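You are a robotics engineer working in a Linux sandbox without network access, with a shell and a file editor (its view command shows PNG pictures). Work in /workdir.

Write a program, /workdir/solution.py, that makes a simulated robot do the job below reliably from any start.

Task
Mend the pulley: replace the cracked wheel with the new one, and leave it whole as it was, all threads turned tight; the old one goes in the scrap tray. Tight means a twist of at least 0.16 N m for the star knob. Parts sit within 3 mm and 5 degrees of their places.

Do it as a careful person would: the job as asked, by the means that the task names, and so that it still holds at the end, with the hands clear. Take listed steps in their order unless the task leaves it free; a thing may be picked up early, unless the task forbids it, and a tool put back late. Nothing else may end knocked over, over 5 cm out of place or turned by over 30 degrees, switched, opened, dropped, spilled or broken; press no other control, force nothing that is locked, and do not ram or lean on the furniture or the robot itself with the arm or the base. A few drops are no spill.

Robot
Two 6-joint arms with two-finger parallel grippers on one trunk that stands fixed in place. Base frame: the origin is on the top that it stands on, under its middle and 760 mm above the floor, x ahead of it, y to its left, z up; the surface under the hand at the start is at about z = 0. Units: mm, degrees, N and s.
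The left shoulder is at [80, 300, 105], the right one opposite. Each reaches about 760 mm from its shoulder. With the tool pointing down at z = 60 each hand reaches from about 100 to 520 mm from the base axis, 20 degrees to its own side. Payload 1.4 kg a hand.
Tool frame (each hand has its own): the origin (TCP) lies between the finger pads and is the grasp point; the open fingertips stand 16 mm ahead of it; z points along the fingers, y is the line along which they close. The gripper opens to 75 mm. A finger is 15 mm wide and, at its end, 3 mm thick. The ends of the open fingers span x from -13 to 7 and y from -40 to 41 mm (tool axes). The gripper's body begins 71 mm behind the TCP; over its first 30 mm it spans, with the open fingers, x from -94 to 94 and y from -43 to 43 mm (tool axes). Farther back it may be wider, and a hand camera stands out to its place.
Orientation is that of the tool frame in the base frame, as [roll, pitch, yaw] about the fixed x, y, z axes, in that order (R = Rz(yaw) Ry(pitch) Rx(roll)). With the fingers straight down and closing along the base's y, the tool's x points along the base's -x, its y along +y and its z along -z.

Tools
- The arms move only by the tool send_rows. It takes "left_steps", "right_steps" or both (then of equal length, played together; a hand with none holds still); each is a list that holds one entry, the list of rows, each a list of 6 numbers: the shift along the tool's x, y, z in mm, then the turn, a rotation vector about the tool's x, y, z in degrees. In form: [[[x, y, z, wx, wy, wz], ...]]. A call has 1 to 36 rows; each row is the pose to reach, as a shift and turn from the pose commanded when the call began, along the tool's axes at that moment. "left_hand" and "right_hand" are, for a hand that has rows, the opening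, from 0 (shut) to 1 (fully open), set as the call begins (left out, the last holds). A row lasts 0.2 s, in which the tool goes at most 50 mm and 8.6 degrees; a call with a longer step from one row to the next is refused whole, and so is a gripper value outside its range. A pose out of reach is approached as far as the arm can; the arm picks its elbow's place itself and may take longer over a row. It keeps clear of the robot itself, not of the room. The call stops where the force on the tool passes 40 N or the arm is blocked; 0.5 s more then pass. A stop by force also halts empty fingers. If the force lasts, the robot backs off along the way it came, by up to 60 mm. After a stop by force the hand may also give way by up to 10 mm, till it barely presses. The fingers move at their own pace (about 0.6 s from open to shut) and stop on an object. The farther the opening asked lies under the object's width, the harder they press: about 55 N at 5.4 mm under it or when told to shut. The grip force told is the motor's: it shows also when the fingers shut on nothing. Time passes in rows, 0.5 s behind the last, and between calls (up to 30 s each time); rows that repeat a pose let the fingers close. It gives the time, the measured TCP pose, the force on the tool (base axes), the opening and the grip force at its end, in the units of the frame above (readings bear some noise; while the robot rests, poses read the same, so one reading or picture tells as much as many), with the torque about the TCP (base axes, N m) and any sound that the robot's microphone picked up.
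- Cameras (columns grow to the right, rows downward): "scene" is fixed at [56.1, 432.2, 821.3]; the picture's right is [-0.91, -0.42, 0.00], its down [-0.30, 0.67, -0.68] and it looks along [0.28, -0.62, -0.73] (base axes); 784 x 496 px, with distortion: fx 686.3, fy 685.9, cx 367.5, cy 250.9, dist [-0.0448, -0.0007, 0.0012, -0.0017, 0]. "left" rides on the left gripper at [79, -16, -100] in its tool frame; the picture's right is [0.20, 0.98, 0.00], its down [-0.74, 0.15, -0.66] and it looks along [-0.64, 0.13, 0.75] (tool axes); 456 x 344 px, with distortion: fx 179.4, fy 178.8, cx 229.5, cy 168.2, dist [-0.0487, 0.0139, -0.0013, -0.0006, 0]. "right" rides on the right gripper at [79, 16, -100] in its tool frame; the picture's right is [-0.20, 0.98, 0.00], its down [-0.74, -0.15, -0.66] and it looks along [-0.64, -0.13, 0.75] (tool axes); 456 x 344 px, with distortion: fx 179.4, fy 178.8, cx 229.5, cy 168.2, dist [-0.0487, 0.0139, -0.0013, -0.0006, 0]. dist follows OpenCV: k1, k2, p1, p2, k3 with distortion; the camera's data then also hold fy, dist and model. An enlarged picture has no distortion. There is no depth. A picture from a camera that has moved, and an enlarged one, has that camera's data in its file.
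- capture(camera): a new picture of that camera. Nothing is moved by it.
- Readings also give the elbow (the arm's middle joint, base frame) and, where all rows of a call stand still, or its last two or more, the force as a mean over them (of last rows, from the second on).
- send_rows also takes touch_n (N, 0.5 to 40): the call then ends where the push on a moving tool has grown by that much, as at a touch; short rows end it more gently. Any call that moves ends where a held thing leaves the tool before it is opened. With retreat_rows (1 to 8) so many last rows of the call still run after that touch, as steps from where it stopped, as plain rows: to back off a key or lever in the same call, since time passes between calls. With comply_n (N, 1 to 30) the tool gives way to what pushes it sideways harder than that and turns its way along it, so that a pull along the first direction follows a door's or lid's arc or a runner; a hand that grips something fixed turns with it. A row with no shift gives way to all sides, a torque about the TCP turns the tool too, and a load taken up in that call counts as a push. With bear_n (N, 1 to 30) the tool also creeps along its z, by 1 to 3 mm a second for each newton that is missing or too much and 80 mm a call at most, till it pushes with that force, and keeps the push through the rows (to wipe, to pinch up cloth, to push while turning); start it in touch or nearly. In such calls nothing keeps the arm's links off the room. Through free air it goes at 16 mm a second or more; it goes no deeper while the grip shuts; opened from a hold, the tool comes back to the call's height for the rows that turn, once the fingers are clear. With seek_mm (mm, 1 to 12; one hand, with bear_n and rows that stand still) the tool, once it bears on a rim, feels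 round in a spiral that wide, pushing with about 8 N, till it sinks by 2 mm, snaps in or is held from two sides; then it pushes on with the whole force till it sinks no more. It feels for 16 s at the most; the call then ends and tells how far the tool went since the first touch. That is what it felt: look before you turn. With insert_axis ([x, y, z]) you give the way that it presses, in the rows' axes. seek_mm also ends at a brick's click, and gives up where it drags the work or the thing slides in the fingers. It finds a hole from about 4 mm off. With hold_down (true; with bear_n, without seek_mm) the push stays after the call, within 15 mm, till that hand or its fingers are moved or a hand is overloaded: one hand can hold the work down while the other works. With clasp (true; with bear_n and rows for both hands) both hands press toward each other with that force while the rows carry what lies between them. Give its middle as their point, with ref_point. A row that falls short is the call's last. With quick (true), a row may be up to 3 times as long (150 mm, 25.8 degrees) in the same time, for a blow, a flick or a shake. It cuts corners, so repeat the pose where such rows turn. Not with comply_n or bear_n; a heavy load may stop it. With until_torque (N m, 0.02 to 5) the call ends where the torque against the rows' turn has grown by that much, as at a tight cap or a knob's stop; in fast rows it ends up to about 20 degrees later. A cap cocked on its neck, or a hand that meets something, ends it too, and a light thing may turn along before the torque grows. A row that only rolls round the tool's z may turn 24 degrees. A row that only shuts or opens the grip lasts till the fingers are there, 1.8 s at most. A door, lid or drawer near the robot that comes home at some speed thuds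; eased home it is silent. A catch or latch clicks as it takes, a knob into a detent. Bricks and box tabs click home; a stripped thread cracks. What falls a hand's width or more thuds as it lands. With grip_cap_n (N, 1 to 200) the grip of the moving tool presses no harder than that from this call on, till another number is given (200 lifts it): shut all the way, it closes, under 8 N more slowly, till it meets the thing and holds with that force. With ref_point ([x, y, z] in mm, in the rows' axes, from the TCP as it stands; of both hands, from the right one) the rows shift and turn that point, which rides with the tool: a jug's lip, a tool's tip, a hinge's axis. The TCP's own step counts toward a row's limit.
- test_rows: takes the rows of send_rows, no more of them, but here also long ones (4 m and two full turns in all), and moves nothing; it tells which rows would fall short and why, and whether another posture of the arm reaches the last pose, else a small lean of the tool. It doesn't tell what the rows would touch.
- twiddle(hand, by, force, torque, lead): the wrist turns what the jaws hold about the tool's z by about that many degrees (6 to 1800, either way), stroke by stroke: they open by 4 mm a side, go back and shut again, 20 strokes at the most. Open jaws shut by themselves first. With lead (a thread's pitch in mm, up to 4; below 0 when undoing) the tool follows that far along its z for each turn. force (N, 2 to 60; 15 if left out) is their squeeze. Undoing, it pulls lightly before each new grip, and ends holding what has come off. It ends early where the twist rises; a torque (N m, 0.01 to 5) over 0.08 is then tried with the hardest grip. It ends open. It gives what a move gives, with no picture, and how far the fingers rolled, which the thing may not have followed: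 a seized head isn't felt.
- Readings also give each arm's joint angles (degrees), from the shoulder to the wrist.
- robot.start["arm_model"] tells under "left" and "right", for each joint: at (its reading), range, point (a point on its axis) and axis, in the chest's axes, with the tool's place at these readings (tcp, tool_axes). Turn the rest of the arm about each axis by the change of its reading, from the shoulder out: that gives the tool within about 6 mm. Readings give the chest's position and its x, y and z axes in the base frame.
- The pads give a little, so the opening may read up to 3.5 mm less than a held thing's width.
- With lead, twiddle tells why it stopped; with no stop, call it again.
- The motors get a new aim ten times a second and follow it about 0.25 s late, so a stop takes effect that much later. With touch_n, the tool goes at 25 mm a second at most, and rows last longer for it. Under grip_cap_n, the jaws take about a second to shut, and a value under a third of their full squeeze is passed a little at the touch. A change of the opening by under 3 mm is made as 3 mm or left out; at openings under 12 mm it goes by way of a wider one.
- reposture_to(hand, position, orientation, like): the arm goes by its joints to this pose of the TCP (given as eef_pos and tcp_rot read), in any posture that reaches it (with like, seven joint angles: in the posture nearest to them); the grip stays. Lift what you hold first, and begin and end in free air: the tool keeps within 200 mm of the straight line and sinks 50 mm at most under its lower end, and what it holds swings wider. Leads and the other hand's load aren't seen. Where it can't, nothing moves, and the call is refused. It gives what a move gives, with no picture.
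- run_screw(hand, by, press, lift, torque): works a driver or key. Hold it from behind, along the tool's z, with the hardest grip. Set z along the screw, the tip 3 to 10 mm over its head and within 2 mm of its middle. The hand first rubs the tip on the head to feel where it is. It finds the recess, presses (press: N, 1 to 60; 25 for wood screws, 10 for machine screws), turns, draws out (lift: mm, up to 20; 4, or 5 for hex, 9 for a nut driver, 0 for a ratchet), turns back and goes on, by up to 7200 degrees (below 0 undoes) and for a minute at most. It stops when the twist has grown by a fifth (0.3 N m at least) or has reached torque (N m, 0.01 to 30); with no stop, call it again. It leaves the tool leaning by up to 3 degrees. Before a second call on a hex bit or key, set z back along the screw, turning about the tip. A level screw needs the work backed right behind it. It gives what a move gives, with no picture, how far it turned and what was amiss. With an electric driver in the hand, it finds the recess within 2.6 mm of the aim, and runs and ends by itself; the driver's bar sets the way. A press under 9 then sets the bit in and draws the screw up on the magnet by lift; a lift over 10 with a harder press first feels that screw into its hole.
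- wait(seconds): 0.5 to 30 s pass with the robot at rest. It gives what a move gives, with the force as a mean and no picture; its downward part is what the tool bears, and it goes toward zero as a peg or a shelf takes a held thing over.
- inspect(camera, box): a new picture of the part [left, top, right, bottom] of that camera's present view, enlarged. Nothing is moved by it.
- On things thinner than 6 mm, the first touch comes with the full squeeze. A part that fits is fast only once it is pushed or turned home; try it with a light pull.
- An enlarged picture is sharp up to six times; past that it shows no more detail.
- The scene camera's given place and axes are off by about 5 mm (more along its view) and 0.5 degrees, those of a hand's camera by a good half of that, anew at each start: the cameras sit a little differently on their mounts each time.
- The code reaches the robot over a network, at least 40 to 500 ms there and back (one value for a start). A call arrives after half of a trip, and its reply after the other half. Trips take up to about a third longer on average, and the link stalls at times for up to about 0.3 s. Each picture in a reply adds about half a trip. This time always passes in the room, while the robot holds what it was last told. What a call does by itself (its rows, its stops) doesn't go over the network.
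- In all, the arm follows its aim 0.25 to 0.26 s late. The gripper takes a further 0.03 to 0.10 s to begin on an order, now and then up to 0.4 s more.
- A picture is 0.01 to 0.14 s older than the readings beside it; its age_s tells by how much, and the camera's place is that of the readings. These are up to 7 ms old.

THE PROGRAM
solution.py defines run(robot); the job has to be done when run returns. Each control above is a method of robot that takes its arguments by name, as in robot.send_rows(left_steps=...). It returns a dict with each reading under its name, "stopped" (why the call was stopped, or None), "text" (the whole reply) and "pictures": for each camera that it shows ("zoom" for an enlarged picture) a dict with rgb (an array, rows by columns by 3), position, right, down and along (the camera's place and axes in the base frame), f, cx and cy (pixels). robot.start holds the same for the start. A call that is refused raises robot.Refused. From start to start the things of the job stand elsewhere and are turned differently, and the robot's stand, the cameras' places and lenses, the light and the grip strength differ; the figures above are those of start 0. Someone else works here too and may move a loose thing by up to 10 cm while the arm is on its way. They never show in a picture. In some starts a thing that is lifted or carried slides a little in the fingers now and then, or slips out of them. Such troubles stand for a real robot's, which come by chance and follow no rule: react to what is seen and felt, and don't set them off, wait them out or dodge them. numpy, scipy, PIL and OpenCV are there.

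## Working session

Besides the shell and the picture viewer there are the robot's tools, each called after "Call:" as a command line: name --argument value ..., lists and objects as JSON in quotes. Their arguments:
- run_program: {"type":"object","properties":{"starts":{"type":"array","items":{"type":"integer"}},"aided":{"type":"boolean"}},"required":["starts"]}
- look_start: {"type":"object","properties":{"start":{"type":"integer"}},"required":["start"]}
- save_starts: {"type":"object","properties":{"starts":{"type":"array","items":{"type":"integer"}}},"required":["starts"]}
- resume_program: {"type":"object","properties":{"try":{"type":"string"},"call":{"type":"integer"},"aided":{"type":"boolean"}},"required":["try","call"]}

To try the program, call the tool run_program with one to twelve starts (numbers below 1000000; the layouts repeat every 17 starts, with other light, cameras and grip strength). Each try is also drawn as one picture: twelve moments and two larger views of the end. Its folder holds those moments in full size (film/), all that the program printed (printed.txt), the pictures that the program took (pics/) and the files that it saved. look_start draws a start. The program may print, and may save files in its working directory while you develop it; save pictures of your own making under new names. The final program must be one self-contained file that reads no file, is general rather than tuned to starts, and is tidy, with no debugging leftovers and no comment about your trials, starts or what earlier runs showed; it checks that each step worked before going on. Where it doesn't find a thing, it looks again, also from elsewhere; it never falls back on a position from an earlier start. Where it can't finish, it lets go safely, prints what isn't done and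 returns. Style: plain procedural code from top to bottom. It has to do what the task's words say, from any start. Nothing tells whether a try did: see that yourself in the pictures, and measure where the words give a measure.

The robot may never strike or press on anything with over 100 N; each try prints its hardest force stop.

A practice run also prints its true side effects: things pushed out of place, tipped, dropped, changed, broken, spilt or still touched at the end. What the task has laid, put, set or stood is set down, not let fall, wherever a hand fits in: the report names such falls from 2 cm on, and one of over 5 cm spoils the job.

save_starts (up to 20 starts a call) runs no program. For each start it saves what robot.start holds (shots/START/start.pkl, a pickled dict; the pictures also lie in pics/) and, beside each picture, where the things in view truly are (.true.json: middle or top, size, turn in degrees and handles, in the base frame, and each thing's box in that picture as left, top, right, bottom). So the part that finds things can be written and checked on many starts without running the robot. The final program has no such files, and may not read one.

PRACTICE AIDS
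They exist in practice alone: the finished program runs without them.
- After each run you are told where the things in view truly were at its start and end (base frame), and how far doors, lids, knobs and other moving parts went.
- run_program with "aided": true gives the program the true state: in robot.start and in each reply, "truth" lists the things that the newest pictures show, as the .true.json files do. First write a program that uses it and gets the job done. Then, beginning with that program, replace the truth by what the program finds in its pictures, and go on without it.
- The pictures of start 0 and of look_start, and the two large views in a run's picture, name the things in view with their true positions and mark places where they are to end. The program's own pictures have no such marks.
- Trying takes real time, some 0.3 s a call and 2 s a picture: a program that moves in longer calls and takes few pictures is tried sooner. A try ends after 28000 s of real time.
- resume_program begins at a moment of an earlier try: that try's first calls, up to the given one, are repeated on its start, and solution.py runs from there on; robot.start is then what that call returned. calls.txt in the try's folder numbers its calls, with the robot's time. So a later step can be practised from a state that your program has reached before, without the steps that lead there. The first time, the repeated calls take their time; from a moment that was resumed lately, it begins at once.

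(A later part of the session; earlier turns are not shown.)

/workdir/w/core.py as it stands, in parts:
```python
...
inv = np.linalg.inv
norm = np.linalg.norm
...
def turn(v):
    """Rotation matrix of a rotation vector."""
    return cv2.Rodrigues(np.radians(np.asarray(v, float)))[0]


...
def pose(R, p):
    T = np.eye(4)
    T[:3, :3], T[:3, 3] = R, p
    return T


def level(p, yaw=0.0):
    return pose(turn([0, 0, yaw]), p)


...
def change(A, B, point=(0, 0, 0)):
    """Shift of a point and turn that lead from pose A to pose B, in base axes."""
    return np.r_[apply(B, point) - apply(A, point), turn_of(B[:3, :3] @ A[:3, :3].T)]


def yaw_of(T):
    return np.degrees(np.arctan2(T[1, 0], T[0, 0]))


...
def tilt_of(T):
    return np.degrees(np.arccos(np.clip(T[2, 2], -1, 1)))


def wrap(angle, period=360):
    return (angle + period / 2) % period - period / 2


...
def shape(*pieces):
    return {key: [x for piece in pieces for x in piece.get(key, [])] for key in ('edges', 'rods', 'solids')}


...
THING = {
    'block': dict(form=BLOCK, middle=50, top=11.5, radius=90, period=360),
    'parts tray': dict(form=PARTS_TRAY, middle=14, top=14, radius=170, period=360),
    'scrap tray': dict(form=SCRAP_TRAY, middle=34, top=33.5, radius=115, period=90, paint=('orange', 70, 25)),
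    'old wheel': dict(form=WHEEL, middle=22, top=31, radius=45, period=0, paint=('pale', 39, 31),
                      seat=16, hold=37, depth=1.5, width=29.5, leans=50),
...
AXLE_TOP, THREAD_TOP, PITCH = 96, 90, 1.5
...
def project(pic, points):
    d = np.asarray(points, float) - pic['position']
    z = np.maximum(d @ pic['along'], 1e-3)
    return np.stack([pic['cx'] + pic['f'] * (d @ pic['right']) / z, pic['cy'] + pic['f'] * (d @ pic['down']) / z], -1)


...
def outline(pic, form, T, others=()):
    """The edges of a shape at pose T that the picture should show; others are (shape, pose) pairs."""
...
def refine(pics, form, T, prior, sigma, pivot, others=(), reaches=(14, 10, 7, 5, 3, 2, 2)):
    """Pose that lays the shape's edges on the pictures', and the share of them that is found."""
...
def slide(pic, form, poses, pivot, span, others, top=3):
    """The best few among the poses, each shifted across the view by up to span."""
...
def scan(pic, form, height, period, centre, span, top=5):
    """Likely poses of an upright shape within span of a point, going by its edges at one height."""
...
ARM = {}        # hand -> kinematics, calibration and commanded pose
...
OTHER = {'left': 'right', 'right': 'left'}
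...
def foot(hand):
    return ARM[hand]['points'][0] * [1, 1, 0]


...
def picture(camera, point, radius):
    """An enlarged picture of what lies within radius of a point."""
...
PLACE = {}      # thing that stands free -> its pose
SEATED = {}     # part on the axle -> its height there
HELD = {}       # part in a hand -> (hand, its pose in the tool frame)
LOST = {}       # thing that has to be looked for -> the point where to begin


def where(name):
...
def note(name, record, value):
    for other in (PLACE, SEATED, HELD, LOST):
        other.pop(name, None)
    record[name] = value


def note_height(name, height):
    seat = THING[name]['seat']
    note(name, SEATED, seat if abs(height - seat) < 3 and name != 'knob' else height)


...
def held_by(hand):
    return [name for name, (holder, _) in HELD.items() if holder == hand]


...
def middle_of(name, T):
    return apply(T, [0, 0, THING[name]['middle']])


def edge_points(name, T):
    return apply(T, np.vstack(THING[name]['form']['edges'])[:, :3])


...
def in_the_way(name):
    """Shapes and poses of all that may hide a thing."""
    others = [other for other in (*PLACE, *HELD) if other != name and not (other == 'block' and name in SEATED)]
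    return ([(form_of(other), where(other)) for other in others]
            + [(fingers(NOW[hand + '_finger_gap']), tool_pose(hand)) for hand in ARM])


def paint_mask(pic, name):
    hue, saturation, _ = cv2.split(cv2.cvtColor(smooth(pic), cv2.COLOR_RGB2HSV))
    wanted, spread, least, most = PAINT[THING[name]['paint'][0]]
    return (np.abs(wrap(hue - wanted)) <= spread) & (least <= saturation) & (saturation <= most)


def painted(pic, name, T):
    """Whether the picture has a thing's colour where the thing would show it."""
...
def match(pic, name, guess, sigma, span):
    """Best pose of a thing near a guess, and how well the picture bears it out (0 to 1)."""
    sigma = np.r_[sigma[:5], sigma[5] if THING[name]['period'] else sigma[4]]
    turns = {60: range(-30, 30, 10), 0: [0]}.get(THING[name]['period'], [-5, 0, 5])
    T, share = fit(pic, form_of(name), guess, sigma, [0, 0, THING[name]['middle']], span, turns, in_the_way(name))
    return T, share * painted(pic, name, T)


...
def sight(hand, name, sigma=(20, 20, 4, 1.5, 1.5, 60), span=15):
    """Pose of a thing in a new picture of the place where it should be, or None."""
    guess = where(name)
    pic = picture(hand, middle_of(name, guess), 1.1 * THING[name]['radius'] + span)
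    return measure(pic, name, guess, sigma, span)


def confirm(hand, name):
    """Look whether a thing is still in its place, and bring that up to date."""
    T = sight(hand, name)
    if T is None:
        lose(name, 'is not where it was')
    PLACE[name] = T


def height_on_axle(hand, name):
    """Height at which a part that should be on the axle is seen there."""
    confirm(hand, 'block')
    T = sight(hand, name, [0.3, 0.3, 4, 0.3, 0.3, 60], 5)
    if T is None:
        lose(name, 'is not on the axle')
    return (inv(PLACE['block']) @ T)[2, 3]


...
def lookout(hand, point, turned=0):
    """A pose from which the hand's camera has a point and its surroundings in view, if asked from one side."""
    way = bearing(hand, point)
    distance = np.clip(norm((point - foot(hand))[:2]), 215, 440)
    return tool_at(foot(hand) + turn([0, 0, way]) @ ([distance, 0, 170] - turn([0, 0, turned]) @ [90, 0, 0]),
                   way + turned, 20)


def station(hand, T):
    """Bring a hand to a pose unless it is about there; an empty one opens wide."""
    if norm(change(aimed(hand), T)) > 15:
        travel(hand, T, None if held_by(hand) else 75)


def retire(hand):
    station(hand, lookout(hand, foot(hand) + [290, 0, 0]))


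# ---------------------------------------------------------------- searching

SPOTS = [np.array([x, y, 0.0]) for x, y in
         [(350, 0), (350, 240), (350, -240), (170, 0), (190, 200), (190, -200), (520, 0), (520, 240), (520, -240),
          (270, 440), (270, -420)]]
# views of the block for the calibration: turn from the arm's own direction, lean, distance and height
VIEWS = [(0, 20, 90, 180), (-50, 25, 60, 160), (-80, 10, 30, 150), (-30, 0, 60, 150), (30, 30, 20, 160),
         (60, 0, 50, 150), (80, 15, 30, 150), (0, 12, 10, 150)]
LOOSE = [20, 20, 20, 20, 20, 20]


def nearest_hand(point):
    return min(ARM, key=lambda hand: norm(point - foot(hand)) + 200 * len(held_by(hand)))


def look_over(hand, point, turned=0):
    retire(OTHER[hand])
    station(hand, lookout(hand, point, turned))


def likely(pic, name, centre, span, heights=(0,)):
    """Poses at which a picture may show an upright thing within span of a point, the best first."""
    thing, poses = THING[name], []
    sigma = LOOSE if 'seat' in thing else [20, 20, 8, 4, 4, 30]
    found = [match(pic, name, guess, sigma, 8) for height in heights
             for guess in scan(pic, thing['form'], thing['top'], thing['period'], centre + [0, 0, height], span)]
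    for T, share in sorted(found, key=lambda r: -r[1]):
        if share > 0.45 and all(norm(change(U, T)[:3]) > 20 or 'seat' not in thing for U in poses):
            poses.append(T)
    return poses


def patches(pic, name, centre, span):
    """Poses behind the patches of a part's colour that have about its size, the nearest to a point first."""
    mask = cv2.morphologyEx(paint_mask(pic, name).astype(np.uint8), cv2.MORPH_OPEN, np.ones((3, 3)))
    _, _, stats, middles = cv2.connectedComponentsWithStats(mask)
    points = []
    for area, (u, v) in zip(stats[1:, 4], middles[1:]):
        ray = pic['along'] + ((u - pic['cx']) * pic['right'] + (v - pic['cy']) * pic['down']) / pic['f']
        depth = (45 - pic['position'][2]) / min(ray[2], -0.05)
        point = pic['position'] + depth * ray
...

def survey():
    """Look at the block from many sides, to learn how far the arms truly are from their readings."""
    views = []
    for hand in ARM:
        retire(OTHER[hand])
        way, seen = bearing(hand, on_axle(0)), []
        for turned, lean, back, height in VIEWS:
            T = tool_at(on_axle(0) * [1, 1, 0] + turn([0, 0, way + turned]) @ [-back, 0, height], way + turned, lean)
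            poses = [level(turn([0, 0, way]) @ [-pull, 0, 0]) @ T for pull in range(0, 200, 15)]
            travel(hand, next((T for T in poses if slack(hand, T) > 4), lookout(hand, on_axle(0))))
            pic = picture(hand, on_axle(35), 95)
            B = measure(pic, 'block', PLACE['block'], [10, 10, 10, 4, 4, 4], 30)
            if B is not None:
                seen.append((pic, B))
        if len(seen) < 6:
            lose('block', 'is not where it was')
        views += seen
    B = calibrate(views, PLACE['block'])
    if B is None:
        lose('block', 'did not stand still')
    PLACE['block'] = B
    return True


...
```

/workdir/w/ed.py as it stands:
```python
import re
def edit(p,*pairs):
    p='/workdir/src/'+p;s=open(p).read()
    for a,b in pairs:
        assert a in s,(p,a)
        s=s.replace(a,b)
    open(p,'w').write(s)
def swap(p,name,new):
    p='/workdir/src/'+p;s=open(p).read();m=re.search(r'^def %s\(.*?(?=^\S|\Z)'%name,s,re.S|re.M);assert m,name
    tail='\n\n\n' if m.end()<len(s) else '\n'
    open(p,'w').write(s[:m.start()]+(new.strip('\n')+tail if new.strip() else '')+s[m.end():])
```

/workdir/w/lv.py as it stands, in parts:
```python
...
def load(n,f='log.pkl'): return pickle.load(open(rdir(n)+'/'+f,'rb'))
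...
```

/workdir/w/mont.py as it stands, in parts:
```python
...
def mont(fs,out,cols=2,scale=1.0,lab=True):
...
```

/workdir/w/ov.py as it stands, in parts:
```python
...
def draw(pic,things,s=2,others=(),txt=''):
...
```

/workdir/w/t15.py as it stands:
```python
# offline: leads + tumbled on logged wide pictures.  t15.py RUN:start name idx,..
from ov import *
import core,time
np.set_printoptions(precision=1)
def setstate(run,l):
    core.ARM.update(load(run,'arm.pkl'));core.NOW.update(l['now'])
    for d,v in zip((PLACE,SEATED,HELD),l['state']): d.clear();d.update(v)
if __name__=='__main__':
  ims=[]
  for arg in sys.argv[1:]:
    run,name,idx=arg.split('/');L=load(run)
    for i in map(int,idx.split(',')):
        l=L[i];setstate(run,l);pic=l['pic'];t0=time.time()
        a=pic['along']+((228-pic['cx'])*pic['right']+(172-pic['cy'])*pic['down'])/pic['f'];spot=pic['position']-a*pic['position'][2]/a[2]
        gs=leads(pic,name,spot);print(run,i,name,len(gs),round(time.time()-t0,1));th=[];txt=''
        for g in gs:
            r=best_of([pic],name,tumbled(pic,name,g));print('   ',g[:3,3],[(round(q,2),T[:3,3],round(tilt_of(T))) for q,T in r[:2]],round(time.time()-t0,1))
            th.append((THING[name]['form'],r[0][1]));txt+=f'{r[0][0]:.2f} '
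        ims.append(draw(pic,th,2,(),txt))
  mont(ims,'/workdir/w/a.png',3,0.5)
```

View /workdir/w/a.png

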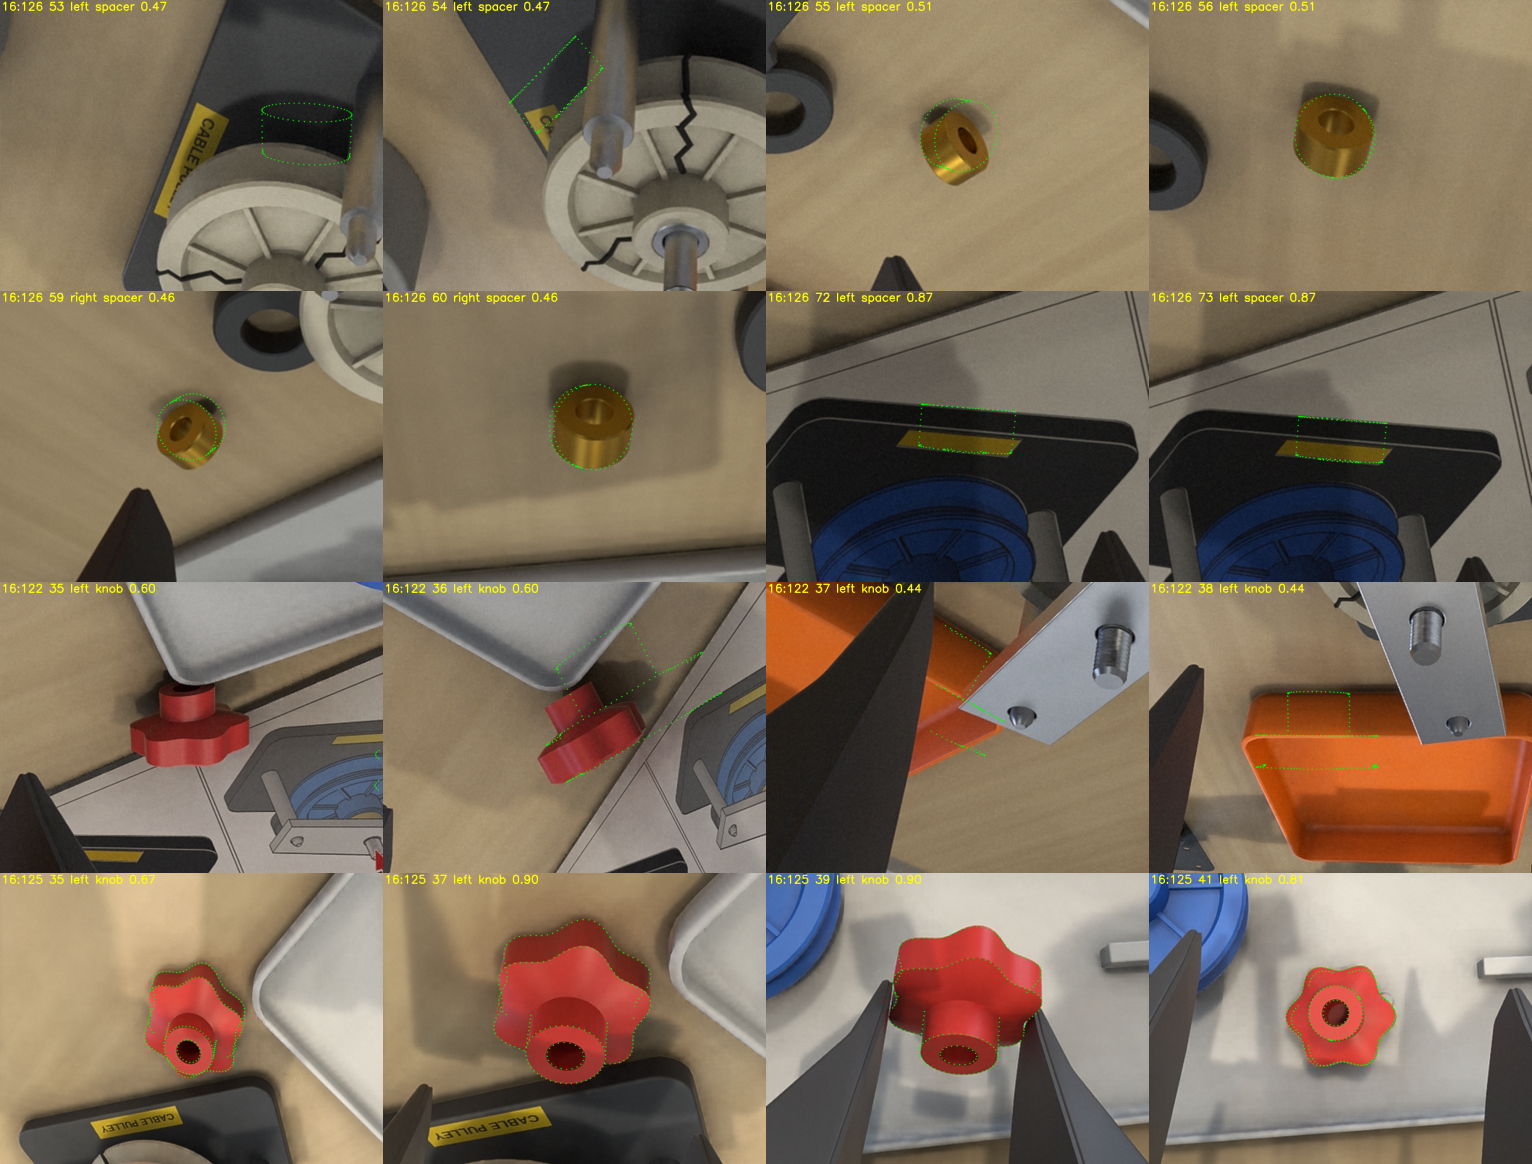

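```bash
cd /workdir; F='^ *[0-9]+ +[0-9.]+ +(\. |travel|not painted|fit #.* 0\.[0-4])'; for k in "115:the cover is not where" "126:the cover is not where" "117:block is not where"; do s=${k%%:*}; echo == $s; grep -vE "$F" runs/016_start$s/trace.txt | grep -B5 "${k#*:}" | cut -c1-150; done; echo == 124;  grep -vE "$F" runs/016_start124/trace.txt | awk '/DROP old/{f=1} /STEP bring left new/{f=0} f' | grep -v "fit #.*old wheel" | cut -c1-150
```

```text
== 115
 212  558.8   => examine left cover [252.9 -39.4 5.3 113.3 17.2] [234.3 13.8 73.3 123.9 73.8]
 212  558.8  take left cover
 212  558.8   => grasp left cover (36.61, [241. 21.4 80.2 -9.3 -10.8 -48.1])
 212  558.8   => grasp right cover (223.22, [ 235.9 21.6 80.5 -174.5 -2.8 47. ])
 212  558.8   reach_for left cover [241. 21.4 80.2 -9.3 -10.8 -48.1]
 214  569.4   MISHAP the cover is not where it was
--
 566 1307.9    best_of cover [112, 113] 0.64 [340. 377.3 41.2 59.9 38.7] 0.60 [369.9 365. 43.1 54.4 42. ] 0.50 [285.4 359.8 84.7 17.7 50.6]
 566 1307.9   => examine left cover [395.8 346.2 40.2 -4.5 72.2] [340. 377.3 41.2 59.9 38.7]
 566 1307.9  take left cover
 566 1307.9   => grasp left cover (2.02, [342.7 381.3 53.1 59.1 -8.7 1.2])
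 566 1307.9   reach_for left cover [342.7 381.3 53.1 59.1 -8.7 1.2]
 568 1318.5   MISHAP the cover is not where it was
--
 578 1352.8    best_of cover [119, 120] 0.68 [361.7 348.5 64. 65.3 44. ] 0.64 [370.1 365. 40.4 86.8 42.7] 0.62 [363.6 359. 53.1 70.1 42.1]
 578 1352.8   => examine left cover [412.6 383.7 12.9 6. 23.6] [361.7 348.5 64. 65.3 44. ]
 578 1352.8  take left cover
 578 1352.8   => grasp left cover (3.30, [362.2 355.9 74.7 69.7 -23. -9.4])
 578 1352.8   reach_for left cover [362.2 355.9 74.7 69.7 -23. -9.4]
 580 1361.4   MISHAP the cover is not where it was
== 126
 204  526.2    best_of cover [41, 42] 0.74 [216.2 31. 57.4 63.1 38.6] 0.73 [261.2 2.6 88.2 44.1 41.9] 0.70 [219.2 36.7 52.7 63. 38.7]
 204  526.2   => examine right cover [159.3 -1.2 79.3 95.2 5.1] [216.2 31. 57.4 63.1 38.6]
 204  526.2  take left cover
 204  526.2   => grasp left cover (11.77, [ 216.1 39.6 67.3 -121. 44.5 20. ])
 205  535.7   reach_for left cover [ 216.1 39.6 67.3 -121. 44.5 20. ]
 207  541.3   MISHAP the cover is not where it was
== 117
== 124
 320  807.7    DROP old wheel [ 258.5 31.9 90.8 -120.9 0.4]
 323  815.0   MISHAP the old wheel slipped out of the fingers
 323  815.0  find old wheel
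 327  825.7    best_of old wheel [60] 0.92 [260.9 30.8 16.4 0.6 1. ] 0.91 [260.9 30.8 16.4 2.5 1. ] 0.89 [260.1 31.5 60.6 -0.8 1. -0.9]
 329  838.6    best_of old wheel [60, 61] 0.82 [260.6 31. 59.8 -2.6 0.7 -0.5] 0.82 [260.6 31.1 59.8 -3.6 0.7 -0.5] 0.80 [261.1 30.8 15.8 14. 0.7]
 329  838.6   => examine left old wheel [260.3 31.2 16.8 -1.1 0.4] [260.6 31. 59.8 -2.6 0.7 -0.5]
 329  838.6  take right old wheel
 329  838.6   => grasp right old wheel (0.04, [256.2 28. 67.5 58.8 19.7 0.1])
 330  849.7   reach_for right old wheel [256.2 28. 67.5 58.8 19.7 0.1]
 332  855.8    close_in right [256.1 28.1 67.1 58.8 19.7 0.1]
 338  868.3    => close_in -0.77
 339  870.8   draw_up right 87.87
 350  891.1   => draw_up True
 350  891.1  set_down right old wheel scrap tray
 353  896.6   close_in right [ 409.2 -218.7 41.2 13.7 19.6 0.2]
 356  903.6   => close_in 9.76
 356  903.6   lower right 18.76
 360  909.8   => lower 17.07
 360  909.8  MISHAP something is in the way of the old wheel
 360  909.8  set_down right old wheel scrap tray
 362  912.0  MISHAP the scrap tray has moved
 362  912.0  set_down right old wheel scrap tray
 364  915.2  MISHAP the scrap tray has moved
 364  915.2  set_down right old wheel scrap tray
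 367  918.2   close_in right [ 406.3 -209.4 59.2 14.9 18.4 0.4]
 371  926.4   => close_in -0.30
 371  926.4   lower right 8.70
 377  935.7   => lower 0.51
 378  937.3   release right old wheel {} [ 409.3 -209.1 2.1 -164.9 0.9]
```

```bash
cd /workdir; grep -E "fit #.*scrap tray" runs/016_start124/trace.txt | cut -c1-150; grep -B3 -A1 "MISHAP the block" runs/016_start117/trace.txt | cut -c1-150;  grep -E "best_of cover|DROP cover|examine.*cover" runs/016_start115/trace.txt | cut -c1-110; grep -E "best_of cover|DROP cover|examine.*cover" runs/016_start126/trace.txt | cut -c1-110
```

```text
  53  132.4   fit #23 right scrap tray 0.85 [ 405. -212.4 -0.9 84.4 1. ] d [ 0.7 -0.3 -0.9 -0.3 -0.9 0.6]
  53  132.4   fit #23 right scrap tray 0.76 [ 378.3 -210.2 -3. 84.8 6.2] d [14.1 -1. -3.2 -0. 6.2 -1.9]
  53  132.4   fit #23 right scrap tray 0.84 [ 404.8 -212.4 -0.9 84.4 1. ] d [ 3.1 22.7 -0.9 -0.4 -0.9 0.6]
  53  132.4   fit #23 right scrap tray 0.72 [ 416.7 -218.6 -9.9 92.5 5.1] d [ 14. 29.1 -10.1 4.2 -2.8 5.8]
  53  132.4   fit #23 right scrap tray 0.89 [ 407.8 -214.1 -30.7 84.3 1.3] d [ 42.7 16.4 -30.8 -1.3 0.4 -2.4]
  55  137.0   fit #24 right scrap tray 0.79 [ 410.1 -214.4 -29.5 84.9 0.8] d [ 2.2 -0.6 1.2 0.5 -0.1 0.6]
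 352  896.6   fit #63 right scrap tray 0.70 [ 414.1 -219.4 -19.8 85. 1.7] d [ 3.5 -4.6 9.7 -0.9 -0.9 0.1]
 362  912.0   fit #65 right scrap tray 0.78 [ 392.9 -218.4 -20.8 84.8 1.8] d [-21.2 1.1 -1. -0.1 0.1 -0.2]
 364  915.2   fit #66 right scrap tray 0.71 [ 403.7 -208. 0.2 84.6 1.6] d [10.7 10.3 21.1 0.3 -0.3 -0.1]
 366  918.2   fit #67 right scrap tray 0.85 [ 409.2 -208.4 -1.4 84.6 0.4] d [ 6. -1.1 -1.6 1. 0.9 -0.1]
 728 1754.0  fit #131 right scrap tray 0.79 [ 409.5 -209.8 -1. 85. 0.6] d [ 0.2 -1.2 0.4 -0.2 -0.1 0.4]
 196  503.1    DROP cover [264.9 1.1 121.2 -69.2 0.5]
 202  513.2    best_of cover [42] 0.94 [272.6 -10.9 92. 128. 64. ] 0.94 [274. 6. 77. 130.3 64. ] 0.93 [305.1 -
 204  527.5    best_of cover [42, 43] 0.57 [266.2 61.3 68.2 138.1 65.6] 0.57 [280.4 21. 76.6 -91.5 -40.2 55.5]
 206  535.1    best_of cover [44] 0.92 [249.6 35. 119.5 128.7 63.2] 0.91 [277.1 4.9 89.8 129.3 63.1] 0.90 [258
 208  542.7    best_of cover [44, 45] 0.61 [273.8 19.4 62.6 -87.7 -35.7 68.8] 0.57 [251.3 18.6 110.4 -93.1 -31
 210  551.1    best_of cover [46] 0.94 [254.8 33.1 111.9 129.6 62.8] 0.92 [244.7 -1.7 58.4 124. 73.8] 0.61 [25
 212  558.8    best_of cover [46, 47] 0.66 [234.3 13.8 73.3 123.9 73.8] 0.60 [250.7 17.4 109.1 -89.9 -27.5 51.
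 212  558.8   => examine left cover [252.9 -39.4 5.3 113.3 17.2] [234.3 13.8 73.3 123.9 73.8]
 217  574.2    best_of cover [50] 0.95 [246.8 36.7 104.3 132.8 59.5] 0.95 [243.1 39.7 108.5 132.1 59.4] 0.94 [
 219  588.7    best_of cover [50, 51] 0.60 [282.9 -2.5 70.8 132. 59.4] 0.60 [242.2 40.5 109.4 134.3 59.5] 0.60
 221  600.1    best_of cover [52] 0.98 [263.9 45.3 135.4 134.4 34.6] 0.97 [271.4 48.5 136.9 134.8 34.6] 0.97 [
 223  608.0    best_of cover [52, 53] 0.84 [267.6 -3.7 80.1 -69.5 0.6 1.8] 0.81 [267.8 -3.5 72. 110.5 1.8] 0.6
 223  608.0   => examine left cover [330.6 -52.4 25.1 105.7 58.8] [267.6 -3.7 80.1 -69.5 0.6 1.8]
 557 1274.8    DROP cover [253. 240.3 36.7 91.7 0.9]
 564 1290.4    best_of cover [112] 0.79 [279.6 359. 87.2 16.2 50.3] 0.00 [411.3 346.7 38.5 -14. 71.6] 0.00 [41
 566 1307.9    best_of cover [112, 113] 0.64 [340. 377.3 41.2 59.9 38.7] 0.60 [369.9 365. 43.1 54.4 42. ] 0.50
 566 1307.9   => examine left cover [395.8 346.2 40.2 -4.5 72.2] [340. 377.3 41.2 59.9 38.7]
 571 1322.4    best_of cover [116] 0.47 [479.1 278.5 96. 175.7 3.3] 0.00 [664.5 256.4 8. 174.1 63.3] 0.00 [647
 572 1322.4    best_of cover [117] 0.65 [441.8 337. 36. 3.7 30.1] 0.26 [444.7 304.7 52. 28. 53.3] 0.14 [372.3 
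 574 1337.7    best_of cover [117, 118] 0.51 [447.8 340.2 32.4 2.2 30.6] 0.51 [447.8 340.2 32.4 2.2 30.6] 0.42
 576 1346.2    best_of cover [119] 0.80 [309.8 381.8 84.7 21.9 54.2] 0.76 [289.1 387.7 84.1 33.1 52.3] 0.55 [2
 578 1352.8    best_of cover [119, 120] 0.68 [361.7 348.5 64. 65.3 44. ] 0.64 [370.1 365. 40.4 86.8 42.7] 0.62
 578 1352.8   => examine left cover [412.6 383.7 12.9 6. 23.6] [361.7 348.5 64. 65.3 44. ]
 583 1365.9    best_of cover [123] 1.00 [253.6 243.9 11.4 92.5 1.8] 1.00 [253.6 243.9 11.4 92.5 1.9] 1.00 [253
 585 1379.8    best_of cover [123, 124] 0.87 [253.7 243.7 11.4 92.3 1.4] 0.87 [253.7 243.7 11.4 92.3 1.4] 0.87
 585 1379.8   => examine left cover [253.7 243.8 11.1 92.5 1.6] [253.7 243.7 11.4 92.3 1.4]
 606 1425.3    best_of cover [127] 0.99 [256.9 188. 12.4 93.3 0.7] 0.99 [256.9 188. 12.4 93.3 0.7] 0.88 [224.3
 608 1438.4    best_of cover [127, 128] 0.74 [253.4 189.2 16.6 94.3 1.8] 0.74 [253.4 189.2 16.6 94.2 1.7] 0.74
 608 1438.4   => examine left cover [256.8 187.6 12.2 93.1 0.8] [253.4 189.2 16.6 94.3 1.8]
 191  479.0    DROP cover [163.8 -2.9 99.7 -86.5 0.3]
 198  495.6    best_of cover [39] 0.96 [118.3 12.8 87.5 77.1 74.1] 0.90 [124.7 39.3 65. 77.1 79.6] 0.85 [128.9
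 200  510.0    best_of cover [39, 40] 0.52 [124.3 83.2 56.3 -72.1 32.3 63.4] 0.48 [168.8 -13.9 115.2 -64.9 42.
 202  518.4    best_of cover [41] 1.00 [221.6 41.8 49.1 63.1 38.4] 1.00 [221.6 41.8 49. 63.1 38.4] 1.00 [220.5
 204  526.2    best_of cover [41, 42] 0.74 [216.2 31. 57.4 63.1 38.6] 0.73 [261.2 2.6 88.2 44.1 41.9] 0.70 [21
 204  526.2   => examine right cover [159.3 -1.2 79.3 95.2 5.1] [216.2 31. 57.4 63.1 38.6]
 210  545.5    best_of cover [45] 0.88 [164.3 0.7 69. 93.4 6.3] 0.88 [164.3 0.7 69. 93.4 6.3] 0.88 [164.3 0.7 
 212  558.4    best_of cover [45, 46] 0.84 [163.1 2. 70.9 92.9 1.1] 0.84 [163.1 2. 70.9 92.9 1.1] 0.84 [163.1 
 212  558.4   => examine left cover [163.2 1.8 70.6 93.1 5.8] [163.1 2. 70.9 92.9 1.1]
```

```bash
cd /workdir; cp -r src w/src_v2; python3 - <<'E'
import re
s=open('src/h_find.py').read()
tail=s[s.index('def survey():'):]
head='''

# ---------------------------------------------------------------- searching

SPOTS = [np.array([x, y, 0.0]) for x, y in
         [(330, 0), (330, 240), (330, -240), (170, 0), (170, 200), (170, -200), (460, 0), (460, 240), (460, -240)]]
# views of the block for the calibration: turn from the arm's own direction, lean, distance and height
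VIEWS = [(0, 20, 90, 180), (-50, 25, 60, 160), (-80, 10, 30, 150), (-30, 0, 60, 150), (30, 30, 20, 160),
         (60, 0, 50, 150), (80, 15, 30, 150), (0, 12, 10, 150)]
LOOSE = [20, 20, 20, 20, 20, 20]
BRIGHT = ('knob', 'spacer', 'new wheel')        # parts that their colour gives away


def within_reach(point):
    return 0 < point[0] < 530 and abs(point[1]) < 420


def nearest_hand(point):
    return min(ARM, key=lambda hand: norm(point - foot(hand)) + 200 * len(held_by(hand)))


def look_over(hand, point, turned=0):
    retire(OTHER[hand])
    station(hand, lookout(hand, np.clip(point, [100, -290, 0], [480, 360, 0]), turned))


def ray_through(pic, uv):
    return pic['along'] + ((uv[0] - pic['cx']) * pic['right'] + (uv[1] - pic['cy']) * pic['down']) / pic['f']


def at_height(pic, ray, height):
    return pic['position'] + ray * (height - pic['position'][2]) / min(ray[2], -0.05)


def centred(name, R, middle):
    """Pose of a thing that is turned like that, with its middle at a point."""
    return pose(R, middle - R[:, 2] * THING[name]['middle'])


def centroid(hull):
    moments = cv2.moments(hull)
    return np.array([moments['m10'], moments['m01']]) / moments['m00']


def overlap(a, b):
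    common = max(0, cv2.intersectConvexConvex(a, b)[0])
    return common / (cv2.contourArea(a) + cv2.contourArea(b) - common)


def silhouette(pic, name, T):
    return cv2.convexHull(project(pic, edge_points(name, T)).astype(np.float32))


def patches(pic, name, point):
    """Convex outlines of the patches that have a part's colour and about its size, the nearest to a point first."""
    mask = cv2.morphologyEx(paint_mask(pic, name).astype(np.uint8), cv2.MORPH_OPEN, np.ones((3, 3)))
    found = []
    for contour in cv2.findContours(mask, cv2.RETR_EXTERNAL, cv2.CHAIN_APPROX_SIMPLE)[0]:
        hull = cv2.convexHull(contour).astype(np.float32)
        behind = at_height(pic, ray_through(pic, centroid(hull)), 45)
        radius = THING[name]['radius'] * pic['f'] / ((behind - pic['position']) @ pic['along'])
        if 0.3 < cv2.contourArea(hull) / radius ** 2 < 12:
            found.append((norm(behind - point), hull))
    return [hull for _, hull in sorted(found, key=lambda r: r[0])]


def attitudes(name, step):
    """Rotations that point a part's axis every way."""
    spins = range(0, 60, 15) if name == 'knob' else [0]
    return [turn([0, 0, a]) @ turn([0, b, 0]) @ turn([0, 0, c]) for b in range(0, 181 if name == 'knob' else 91, step)
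            for a in np.arange(0, 360, step / max(0.01, np.sin(np.radians(b)))) for c in spins]


def shaped_like(pic, name, hull):
    """Poses that give a part about that outline, each with its axis pointing another way."""
    middle, depth, ranked, poses = centroid(hull), 250, [], []
    ray = ray_through(pic, middle)
    for R in attitudes(name, 10):
        own = silhouette(pic, name, centred(name, R, pic['position'] + depth * ray))
        scale = np.sqrt(cv2.contourArea(own) / cv2.contourArea(hull))
        T = centred(name, R, pic['position'] + depth * ((scale + 1) * ray - ray_through(pic, centroid(own))))
        ranked.append((overlap(silhouette(pic, name, T), hull), T))
    for _, T in sorted(ranked, key=lambda r: -r[0]):
        if len(poses) < 20 and all(T[:3, 2] @ U[:3, 2] < 0.96 for U in poses):
            poses.append(T)
    return poses


def tumbled(pic, name, guess):
    """Poses that a part in line with a guess may have, at any height and however it lies."""
    if name in BRIGHT:
        return [T for hull in patches(pic, name, middle_of(name, guess))[:2] for T in shaped_like(pic, name, hull)]
    part, ray = THING[name], middle_of(name, guess) - pic['position']
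    ray /= norm(ray)
    if name == 'cover':
        across = np.cross(ray, guess[:3, 0])
        rotations = [turn(ray * a) @ turn(across * b / norm(across)) @ guess[:3, :3] @ turn([c, 0, 0])
                     for a in (-4, 0, 4) for b in range(-48, 49, 12) for c in range(-60, 61, 30)]
    else:
        rotations = attitudes(name, 15)
    rotations = [R for R in rotations if abs(R[:, 2] @ ray) > 0.3] or rotations
    return [T for height in range(10, 111, 20) for T in
            slide(pic, part['form'], [centred(name, R, at_height(pic, ray, height)) for R in rotations],
                  [0, 0, part['middle']], 12 + 0.3 * part['radius'], ())]


def likeness(pic, name, T):
    """How well a picture shows what marks a part out (0 to 1): its colour's outline, or else its bores."""
    if name in BRIGHT:
        own = silhouette(pic, name, T)
        return max([0] + [overlap(own, hull) for hull in patches(pic, name, T[:3, 3])])
    form = THING[name]['form']
    bores = dict(form, rods=[], edges=[edge for edge in form['edges'] if np.ptp(edge[:, 0]) < 20])
    facing = abs(T[:3, 2] @ (T[:3, 3] - pic['position'])) > 0.3 * norm(T[:3, 3] - pic['position'])
    return refine([pic], bores, T, T, [0.3] * 6, [0, 0, 0], in_the_way(name), (2,))[1] * facing * painted(pic, name, T)


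def best_of(pic, name, poses):
    """How well a picture bears out each of the poses that a part may have (0 to 1), the best first."""
    form, others, ranked = THING[name]['form'], in_the_way(name), []
    for T in poses:
        T, share = refine([pic], form, T, T, LOOSE, [0, 0, THING[name]['middle']], others)
        if name != 'knob' and T[2, 2] < 0:
            T = centred(name, T[:3, :3] @ turn([180, 0, 0]), middle_of(name, T))
        if within_reach(T[:3, 3]) and -15 < edge_points(name, T)[:, 2].min() < 110:
            uv = project(pic, edge_points(name, T))
            inside = ((uv > 0) & (uv < pic['rgb'].shape[1::-1])).all(1).mean()
            shown = inside * len(outline(pic, form, T, others)) / (len(outline(pic, form, T)) + 1)
            ranked.append((share * min(1, 0.3 + shown) * likeness(pic, name, T), T))
    return sorted(ranked, key=lambda r: -r[0])


def likely(pic, name, centre, span):
    """Poses at which a picture may show the block or a tray within span of a point, the best first."""
    thing = THING[name]
    found = [match(pic, name, guess, [20, 20, 8, 4, 4, 30], 8)
             for guess in scan(pic, thing['form'], thing['top'], thing['period'], centre, span)]
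    return [T for T, share in sorted(found, key=lambda r: -r[1]) if share > 0.45]


def leads(pic, name, centre):
    """Rough poses at which a picture may show a part round a point."""
    part, poses = THING[name], []
    if name in BRIGHT:
        points = [at_height(pic, ray_through(pic, centroid(hull)), 45) for hull in patches(pic, name, centre)]
        return [centred(name, np.eye(3), point) for point in points if within_reach(point)][:5]
    guesses = [T for height in (4, 16, 45, 72, 90)
               for T in scan(pic, part['form'], part['top'], part['period'], centre + [0, 0, height], 130)]
    for merit, T in best_of(pic, name, guesses):
        if merit > 0.1 and all(norm(change(U, T)[:3]) > 20 for U in poses):
            poses.append(T)
    return poses[:3]


def examine(hand, name, guess):
    """Pose of a part that the hand's camera has in line with a guess, once two views agree on it, or None."""
    seen, side = [], np.copysign(45, guess[1, 3])
    for turned in (None, side, 0):
        if turned is not None:
            look_over(hand, middle_of(name, guess), turned)
        pic = picture(hand, middle_of(name, guess), 1.2 * THING[name]['radius'] + 25)
        merit, T = (best_of(pic, name, [guess] + tumbled(pic, name, guess)) + [(0, guess)])[0]
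        if merit < 0.3 and not seen:
            return None
        if merit > 0.5:
            if any(norm(middle_of(name, T) - middle_of(name, U)) < 16 and abs(T[:3, 2] @ U[:3, 2]) > 0.94 for U in seen):
                return T
            seen.append(T)
        if merit > 0.3:
            guess = T
    return None


def note_part(hand, name, T):
    """Take down where a part has come to lie, which may be on the axle."""
    relative, seat = inv(PLACE['block']) @ T, THING[name]['seat']
    highest = THREAD_TOP if name == 'knob' else seat
    if tilt_of(relative) < 8 and norm(relative[:2, 3]) < 12 and seat - 8 < relative[2, 3] < highest + 8:
        note(name, PLACE, T)
        confirm(hand, 'block')
        note(name, SEATED, np.clip(relative[2, 3], seat, highest))
        seen = sight(hand, name, ON_AXLE, 5)
        if seen is not None and (name != 'cover' or abs(wrap(yaw_of(inv(PLACE['block']) @ seen), 180)) < 3):
            return note_height(name, (inv(PLACE['block']) @ seen)[2, 3])
    return note(name, PLACE, T)


def spot_part(hand, name, spot):
    """Look for a part round a point; returns whether it is found."""
    for guess in leads(picture(hand, spot + [0, 0, 20], 140 + THING[name]['radius']), name, spot):
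        look_over(hand, spot)
        T = examine(hand, name, guess)
        if T is not None:
            note_part(hand, name, T)
            return True
    return False


def spot_fixture(hand, name, spot):
    """Look for the block or a tray round a point; returns whether it is found."""
    radius = THING[name]['radius']
    for guess in likely(picture(hand, spot + [0, 0, 20], 140 + radius), name, spot, 130)[:3]:
        look_over(hand, guess[:3, 3])
        T, share = match(picture(hand, middle_of(name, guess), 1.1 * radius + 20), name, guess, [20, 20, 8, 3, 3, 30], 20)
        if share > 0.65:
            note(name, PLACE, T)
            return True
    return False


def find(name):
    """Look for a thing, first where it was last, with either hand, then all over the table."""
    start = LOST[name]
    views = [(nearest_hand(spot), spot) for spot in [start] + sorted(SPOTS, key=lambda spot: norm(spot - start))]
    for hand, spot in [views[0], (OTHER[views[0][0]], start), *views[1:]]:
        look_over(hand, spot)
        if (spot_part if 'seat' in THING[name] else spot_fixture)(hand, name, spot):
            return
    raise RuntimeError(f'the {name} is nowhere to be seen')


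'''
open('src/h_find.py','w').write(head+tail)
import sys;sys.path.insert(0,'w')
from ed import *
edit('f_see.py',
 ("    return T, share * painted(pic, name, T)","    return T, share * painted(pic, name, T) * ('tray' not in name or abs(T[2, 3]) < 14)"),
 ("sight(hand, name, [0.3, 0.3, 4, 0.3, 0.3, 60], 5)","sight(hand, name, ON_AXLE, 5)"),
 ("-> the point where to begin\n","-> the point where to begin\nON_AXLE = [0.3, 0.3, 4, 0.3, 0.3, 60]       # how freely a part on the axle can shift and turn\n"))
E
w/mk.sh; cat > w/t16.py <<'E'
# offline: single-view part poses on logged close-ups.  t16.py cols scale RUN:start/name/idx,..
from ov import *
import core,time
from t15 import setstate
np.set_printoptions(precision=0)
ims=[]
for arg in sys.argv[3:]:
    run,name,idx=arg.split('/');L=load(run)
    for i in map(int,idx.split(',')):
        l=L[i];setstate(run,l);pic=l['pic'];t0=time.time()
        g=l['fits'][0][1] if name not in BRIGHT else level(at_height(pic,ray_through(pic,(228,172)),30))
        r=best_of(pic,name,[g]+tumbled(pic,name,g))
        o=[(q,T) for q,T in r if abs(T[:3,2]@r[0][1][:3,2])<0.94 or name=='knob' and T[:3,2]@r[0][1][:3,2]<0]
        print(run,i,name,*[f'{q:.2f} L{likeness(pic,name,T):.2f} {middle_of(name,T)} t{tilt_of(T):.0f}' for q,T in r[:1]+o[:1]],round(time.time()-t0,1))
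        im=draw(pic,[(THING[name]['form'],T) for q,T in r[:1]],2)
        if name in BRIGHT: cv2.polylines(im,[(h*2).astype(np.int32) for h in patches(pic,name,g[:3,3])],True,(255,0,0),2)
        cv2.putText(im,f"{run} {i} {r[0][0] if r else 0:.2f}",(3,24),0,0.9,(0,255,255),2);ims.append(im)
mont(ims,'/workdir/w/a.png',int(sys.argv[1]),float(sys.argv[2]))
E
cd w; python3 t16.py 6 0.28 16:116/knob/44,45,47,50,51 16:117/knob/57,58 16:119/knob/38,39,41 16:121/knob/114,116,117,126 16:122/knob/35,36,37,38,43,57 16:126/spacer/53,54,55,56,59,60,72,81 15:113/spacer/43
```

```text
16:116 44 knob 0.87 L0.98 [224. 165.  24.] t99 0.58 L0.90 [223. 153.  22.] t81 1.7
16:116 45 knob 0.88 L0.99 [225. 164.  24.] t99 0.44 L0.93 [224. 168.  21.] t162 1.7
16:116 47 knob 0.64 L0.92 [224. 163.  27.] t98 0.40 L0.89 [219. 162.  34.] t82 1.5
16:116 50 knob 0.83 L0.96 [224. 168.  20.] t99 0.53 L0.93 [222. 169.  24.] t55 1.4
16:116 51 knob 0.88 L0.97 [222. 168.  17.] t98 0.71 L0.95 [221. 155.  15.] t81 1.7
16:117 57 knob 0.86 L0.98 [ 98. 112.  14.] t179 0.79 L0.95 [ 98. 113.   1.] t0 1.3
16:117 58 knob 0.90 L0.99 [ 98. 112.  16.] t180 0.78 L0.96 [ 98. 112.   3.] t0 1.3
16:119 38 knob 0.45 L0.91 [279. -37.  93.] t35 0.40 L0.93 [262. -44. 107.] t90 1.4
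16:119 39 knob 0.38 L0.87 [272. -54.  97.] t81 0.33 L0.85 [274. -36.  90.] t46 1.5
16:119 41 knob 0.40 L0.83 [270. -38.  97.] t40 0.36 L0.85 [269. -41.  96.] t60 1.3
16:121 114 knob 0.86 L0.98 [272. 217.  17.] t1 0.56 L0.94 [272. 217.  29.] t179 1.4
16:121 116 knob 0.91 L0.98 [270. 215.  20.] t0 0.45 L0.95 [273. 219.  16.] t68 1.3
16:121 117 knob 0.88 L0.99 [272. 214.  20.] t0 0.43 L0.95 [272. 217.  17.] t76 1.4
16:121 126 knob 0.13 L0.36 [ 241. -167.   60.] t6 1.2
16:122 35 knob 0.78 L0.95 [446. 128.  18.] t57 0.52 L0.93 [444. 128.  20.] t10 1.4
16:122 36 knob 0.72 L0.89 [443. 131.  17.] t59 0.30 L0.75 [441. 139.  30.] t102 1.7
16:122 37 knob 0.07 L0.34 [ 353. -141.   42.] t19 1.1
16:122 38 knob 0.00 L0.00 [ 248. -104.   53.] t19 1.2
16:122 43 knob 0.70 L0.95 [444. 126.  19.] t58 0.54 L0.96 [445. 126.  19.] t25 1.3
16:122 57 knob 1.2
16:126 53 spacer 0.46 L0.65 [116.  39.  56.] t85 0.23 L0.54 [118.  17.  23.] t76 0.4
16:126 54 spacer 0.02 L0.05 [138.  24.  35.] t18 0.1
16:126 55 spacer 0.95 L0.97 [291.  33.  17.] t89 0.72 L0.95 [299.  27.   8.] t56 0.8
16:126 56 spacer 0.93 L0.97 [294.  34.   9.] t89 0.69 L0.96 [294.  31.   6.] t8 0.8
16:126 59 spacer 0.93 L0.96 [295.  28.  13.] t90 0.71 L0.96 [293.  27.  14.] t43 0.8
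16:126 60 spacer 0.96 L0.98 [296.  26.  11.] t89 0.66 L0.96 [295.  29.   7.] t13 0.8
16:126 72 spacer 0.7
16:126 81 spacer 0.10 L0.24 [495. -58.  32.] t16 0.9
15:113 43 spacer 0.89 L0.93 [359.  12.  99.] t27 0.74 L0.94 [362.   8.  95.] t62 1.4
```

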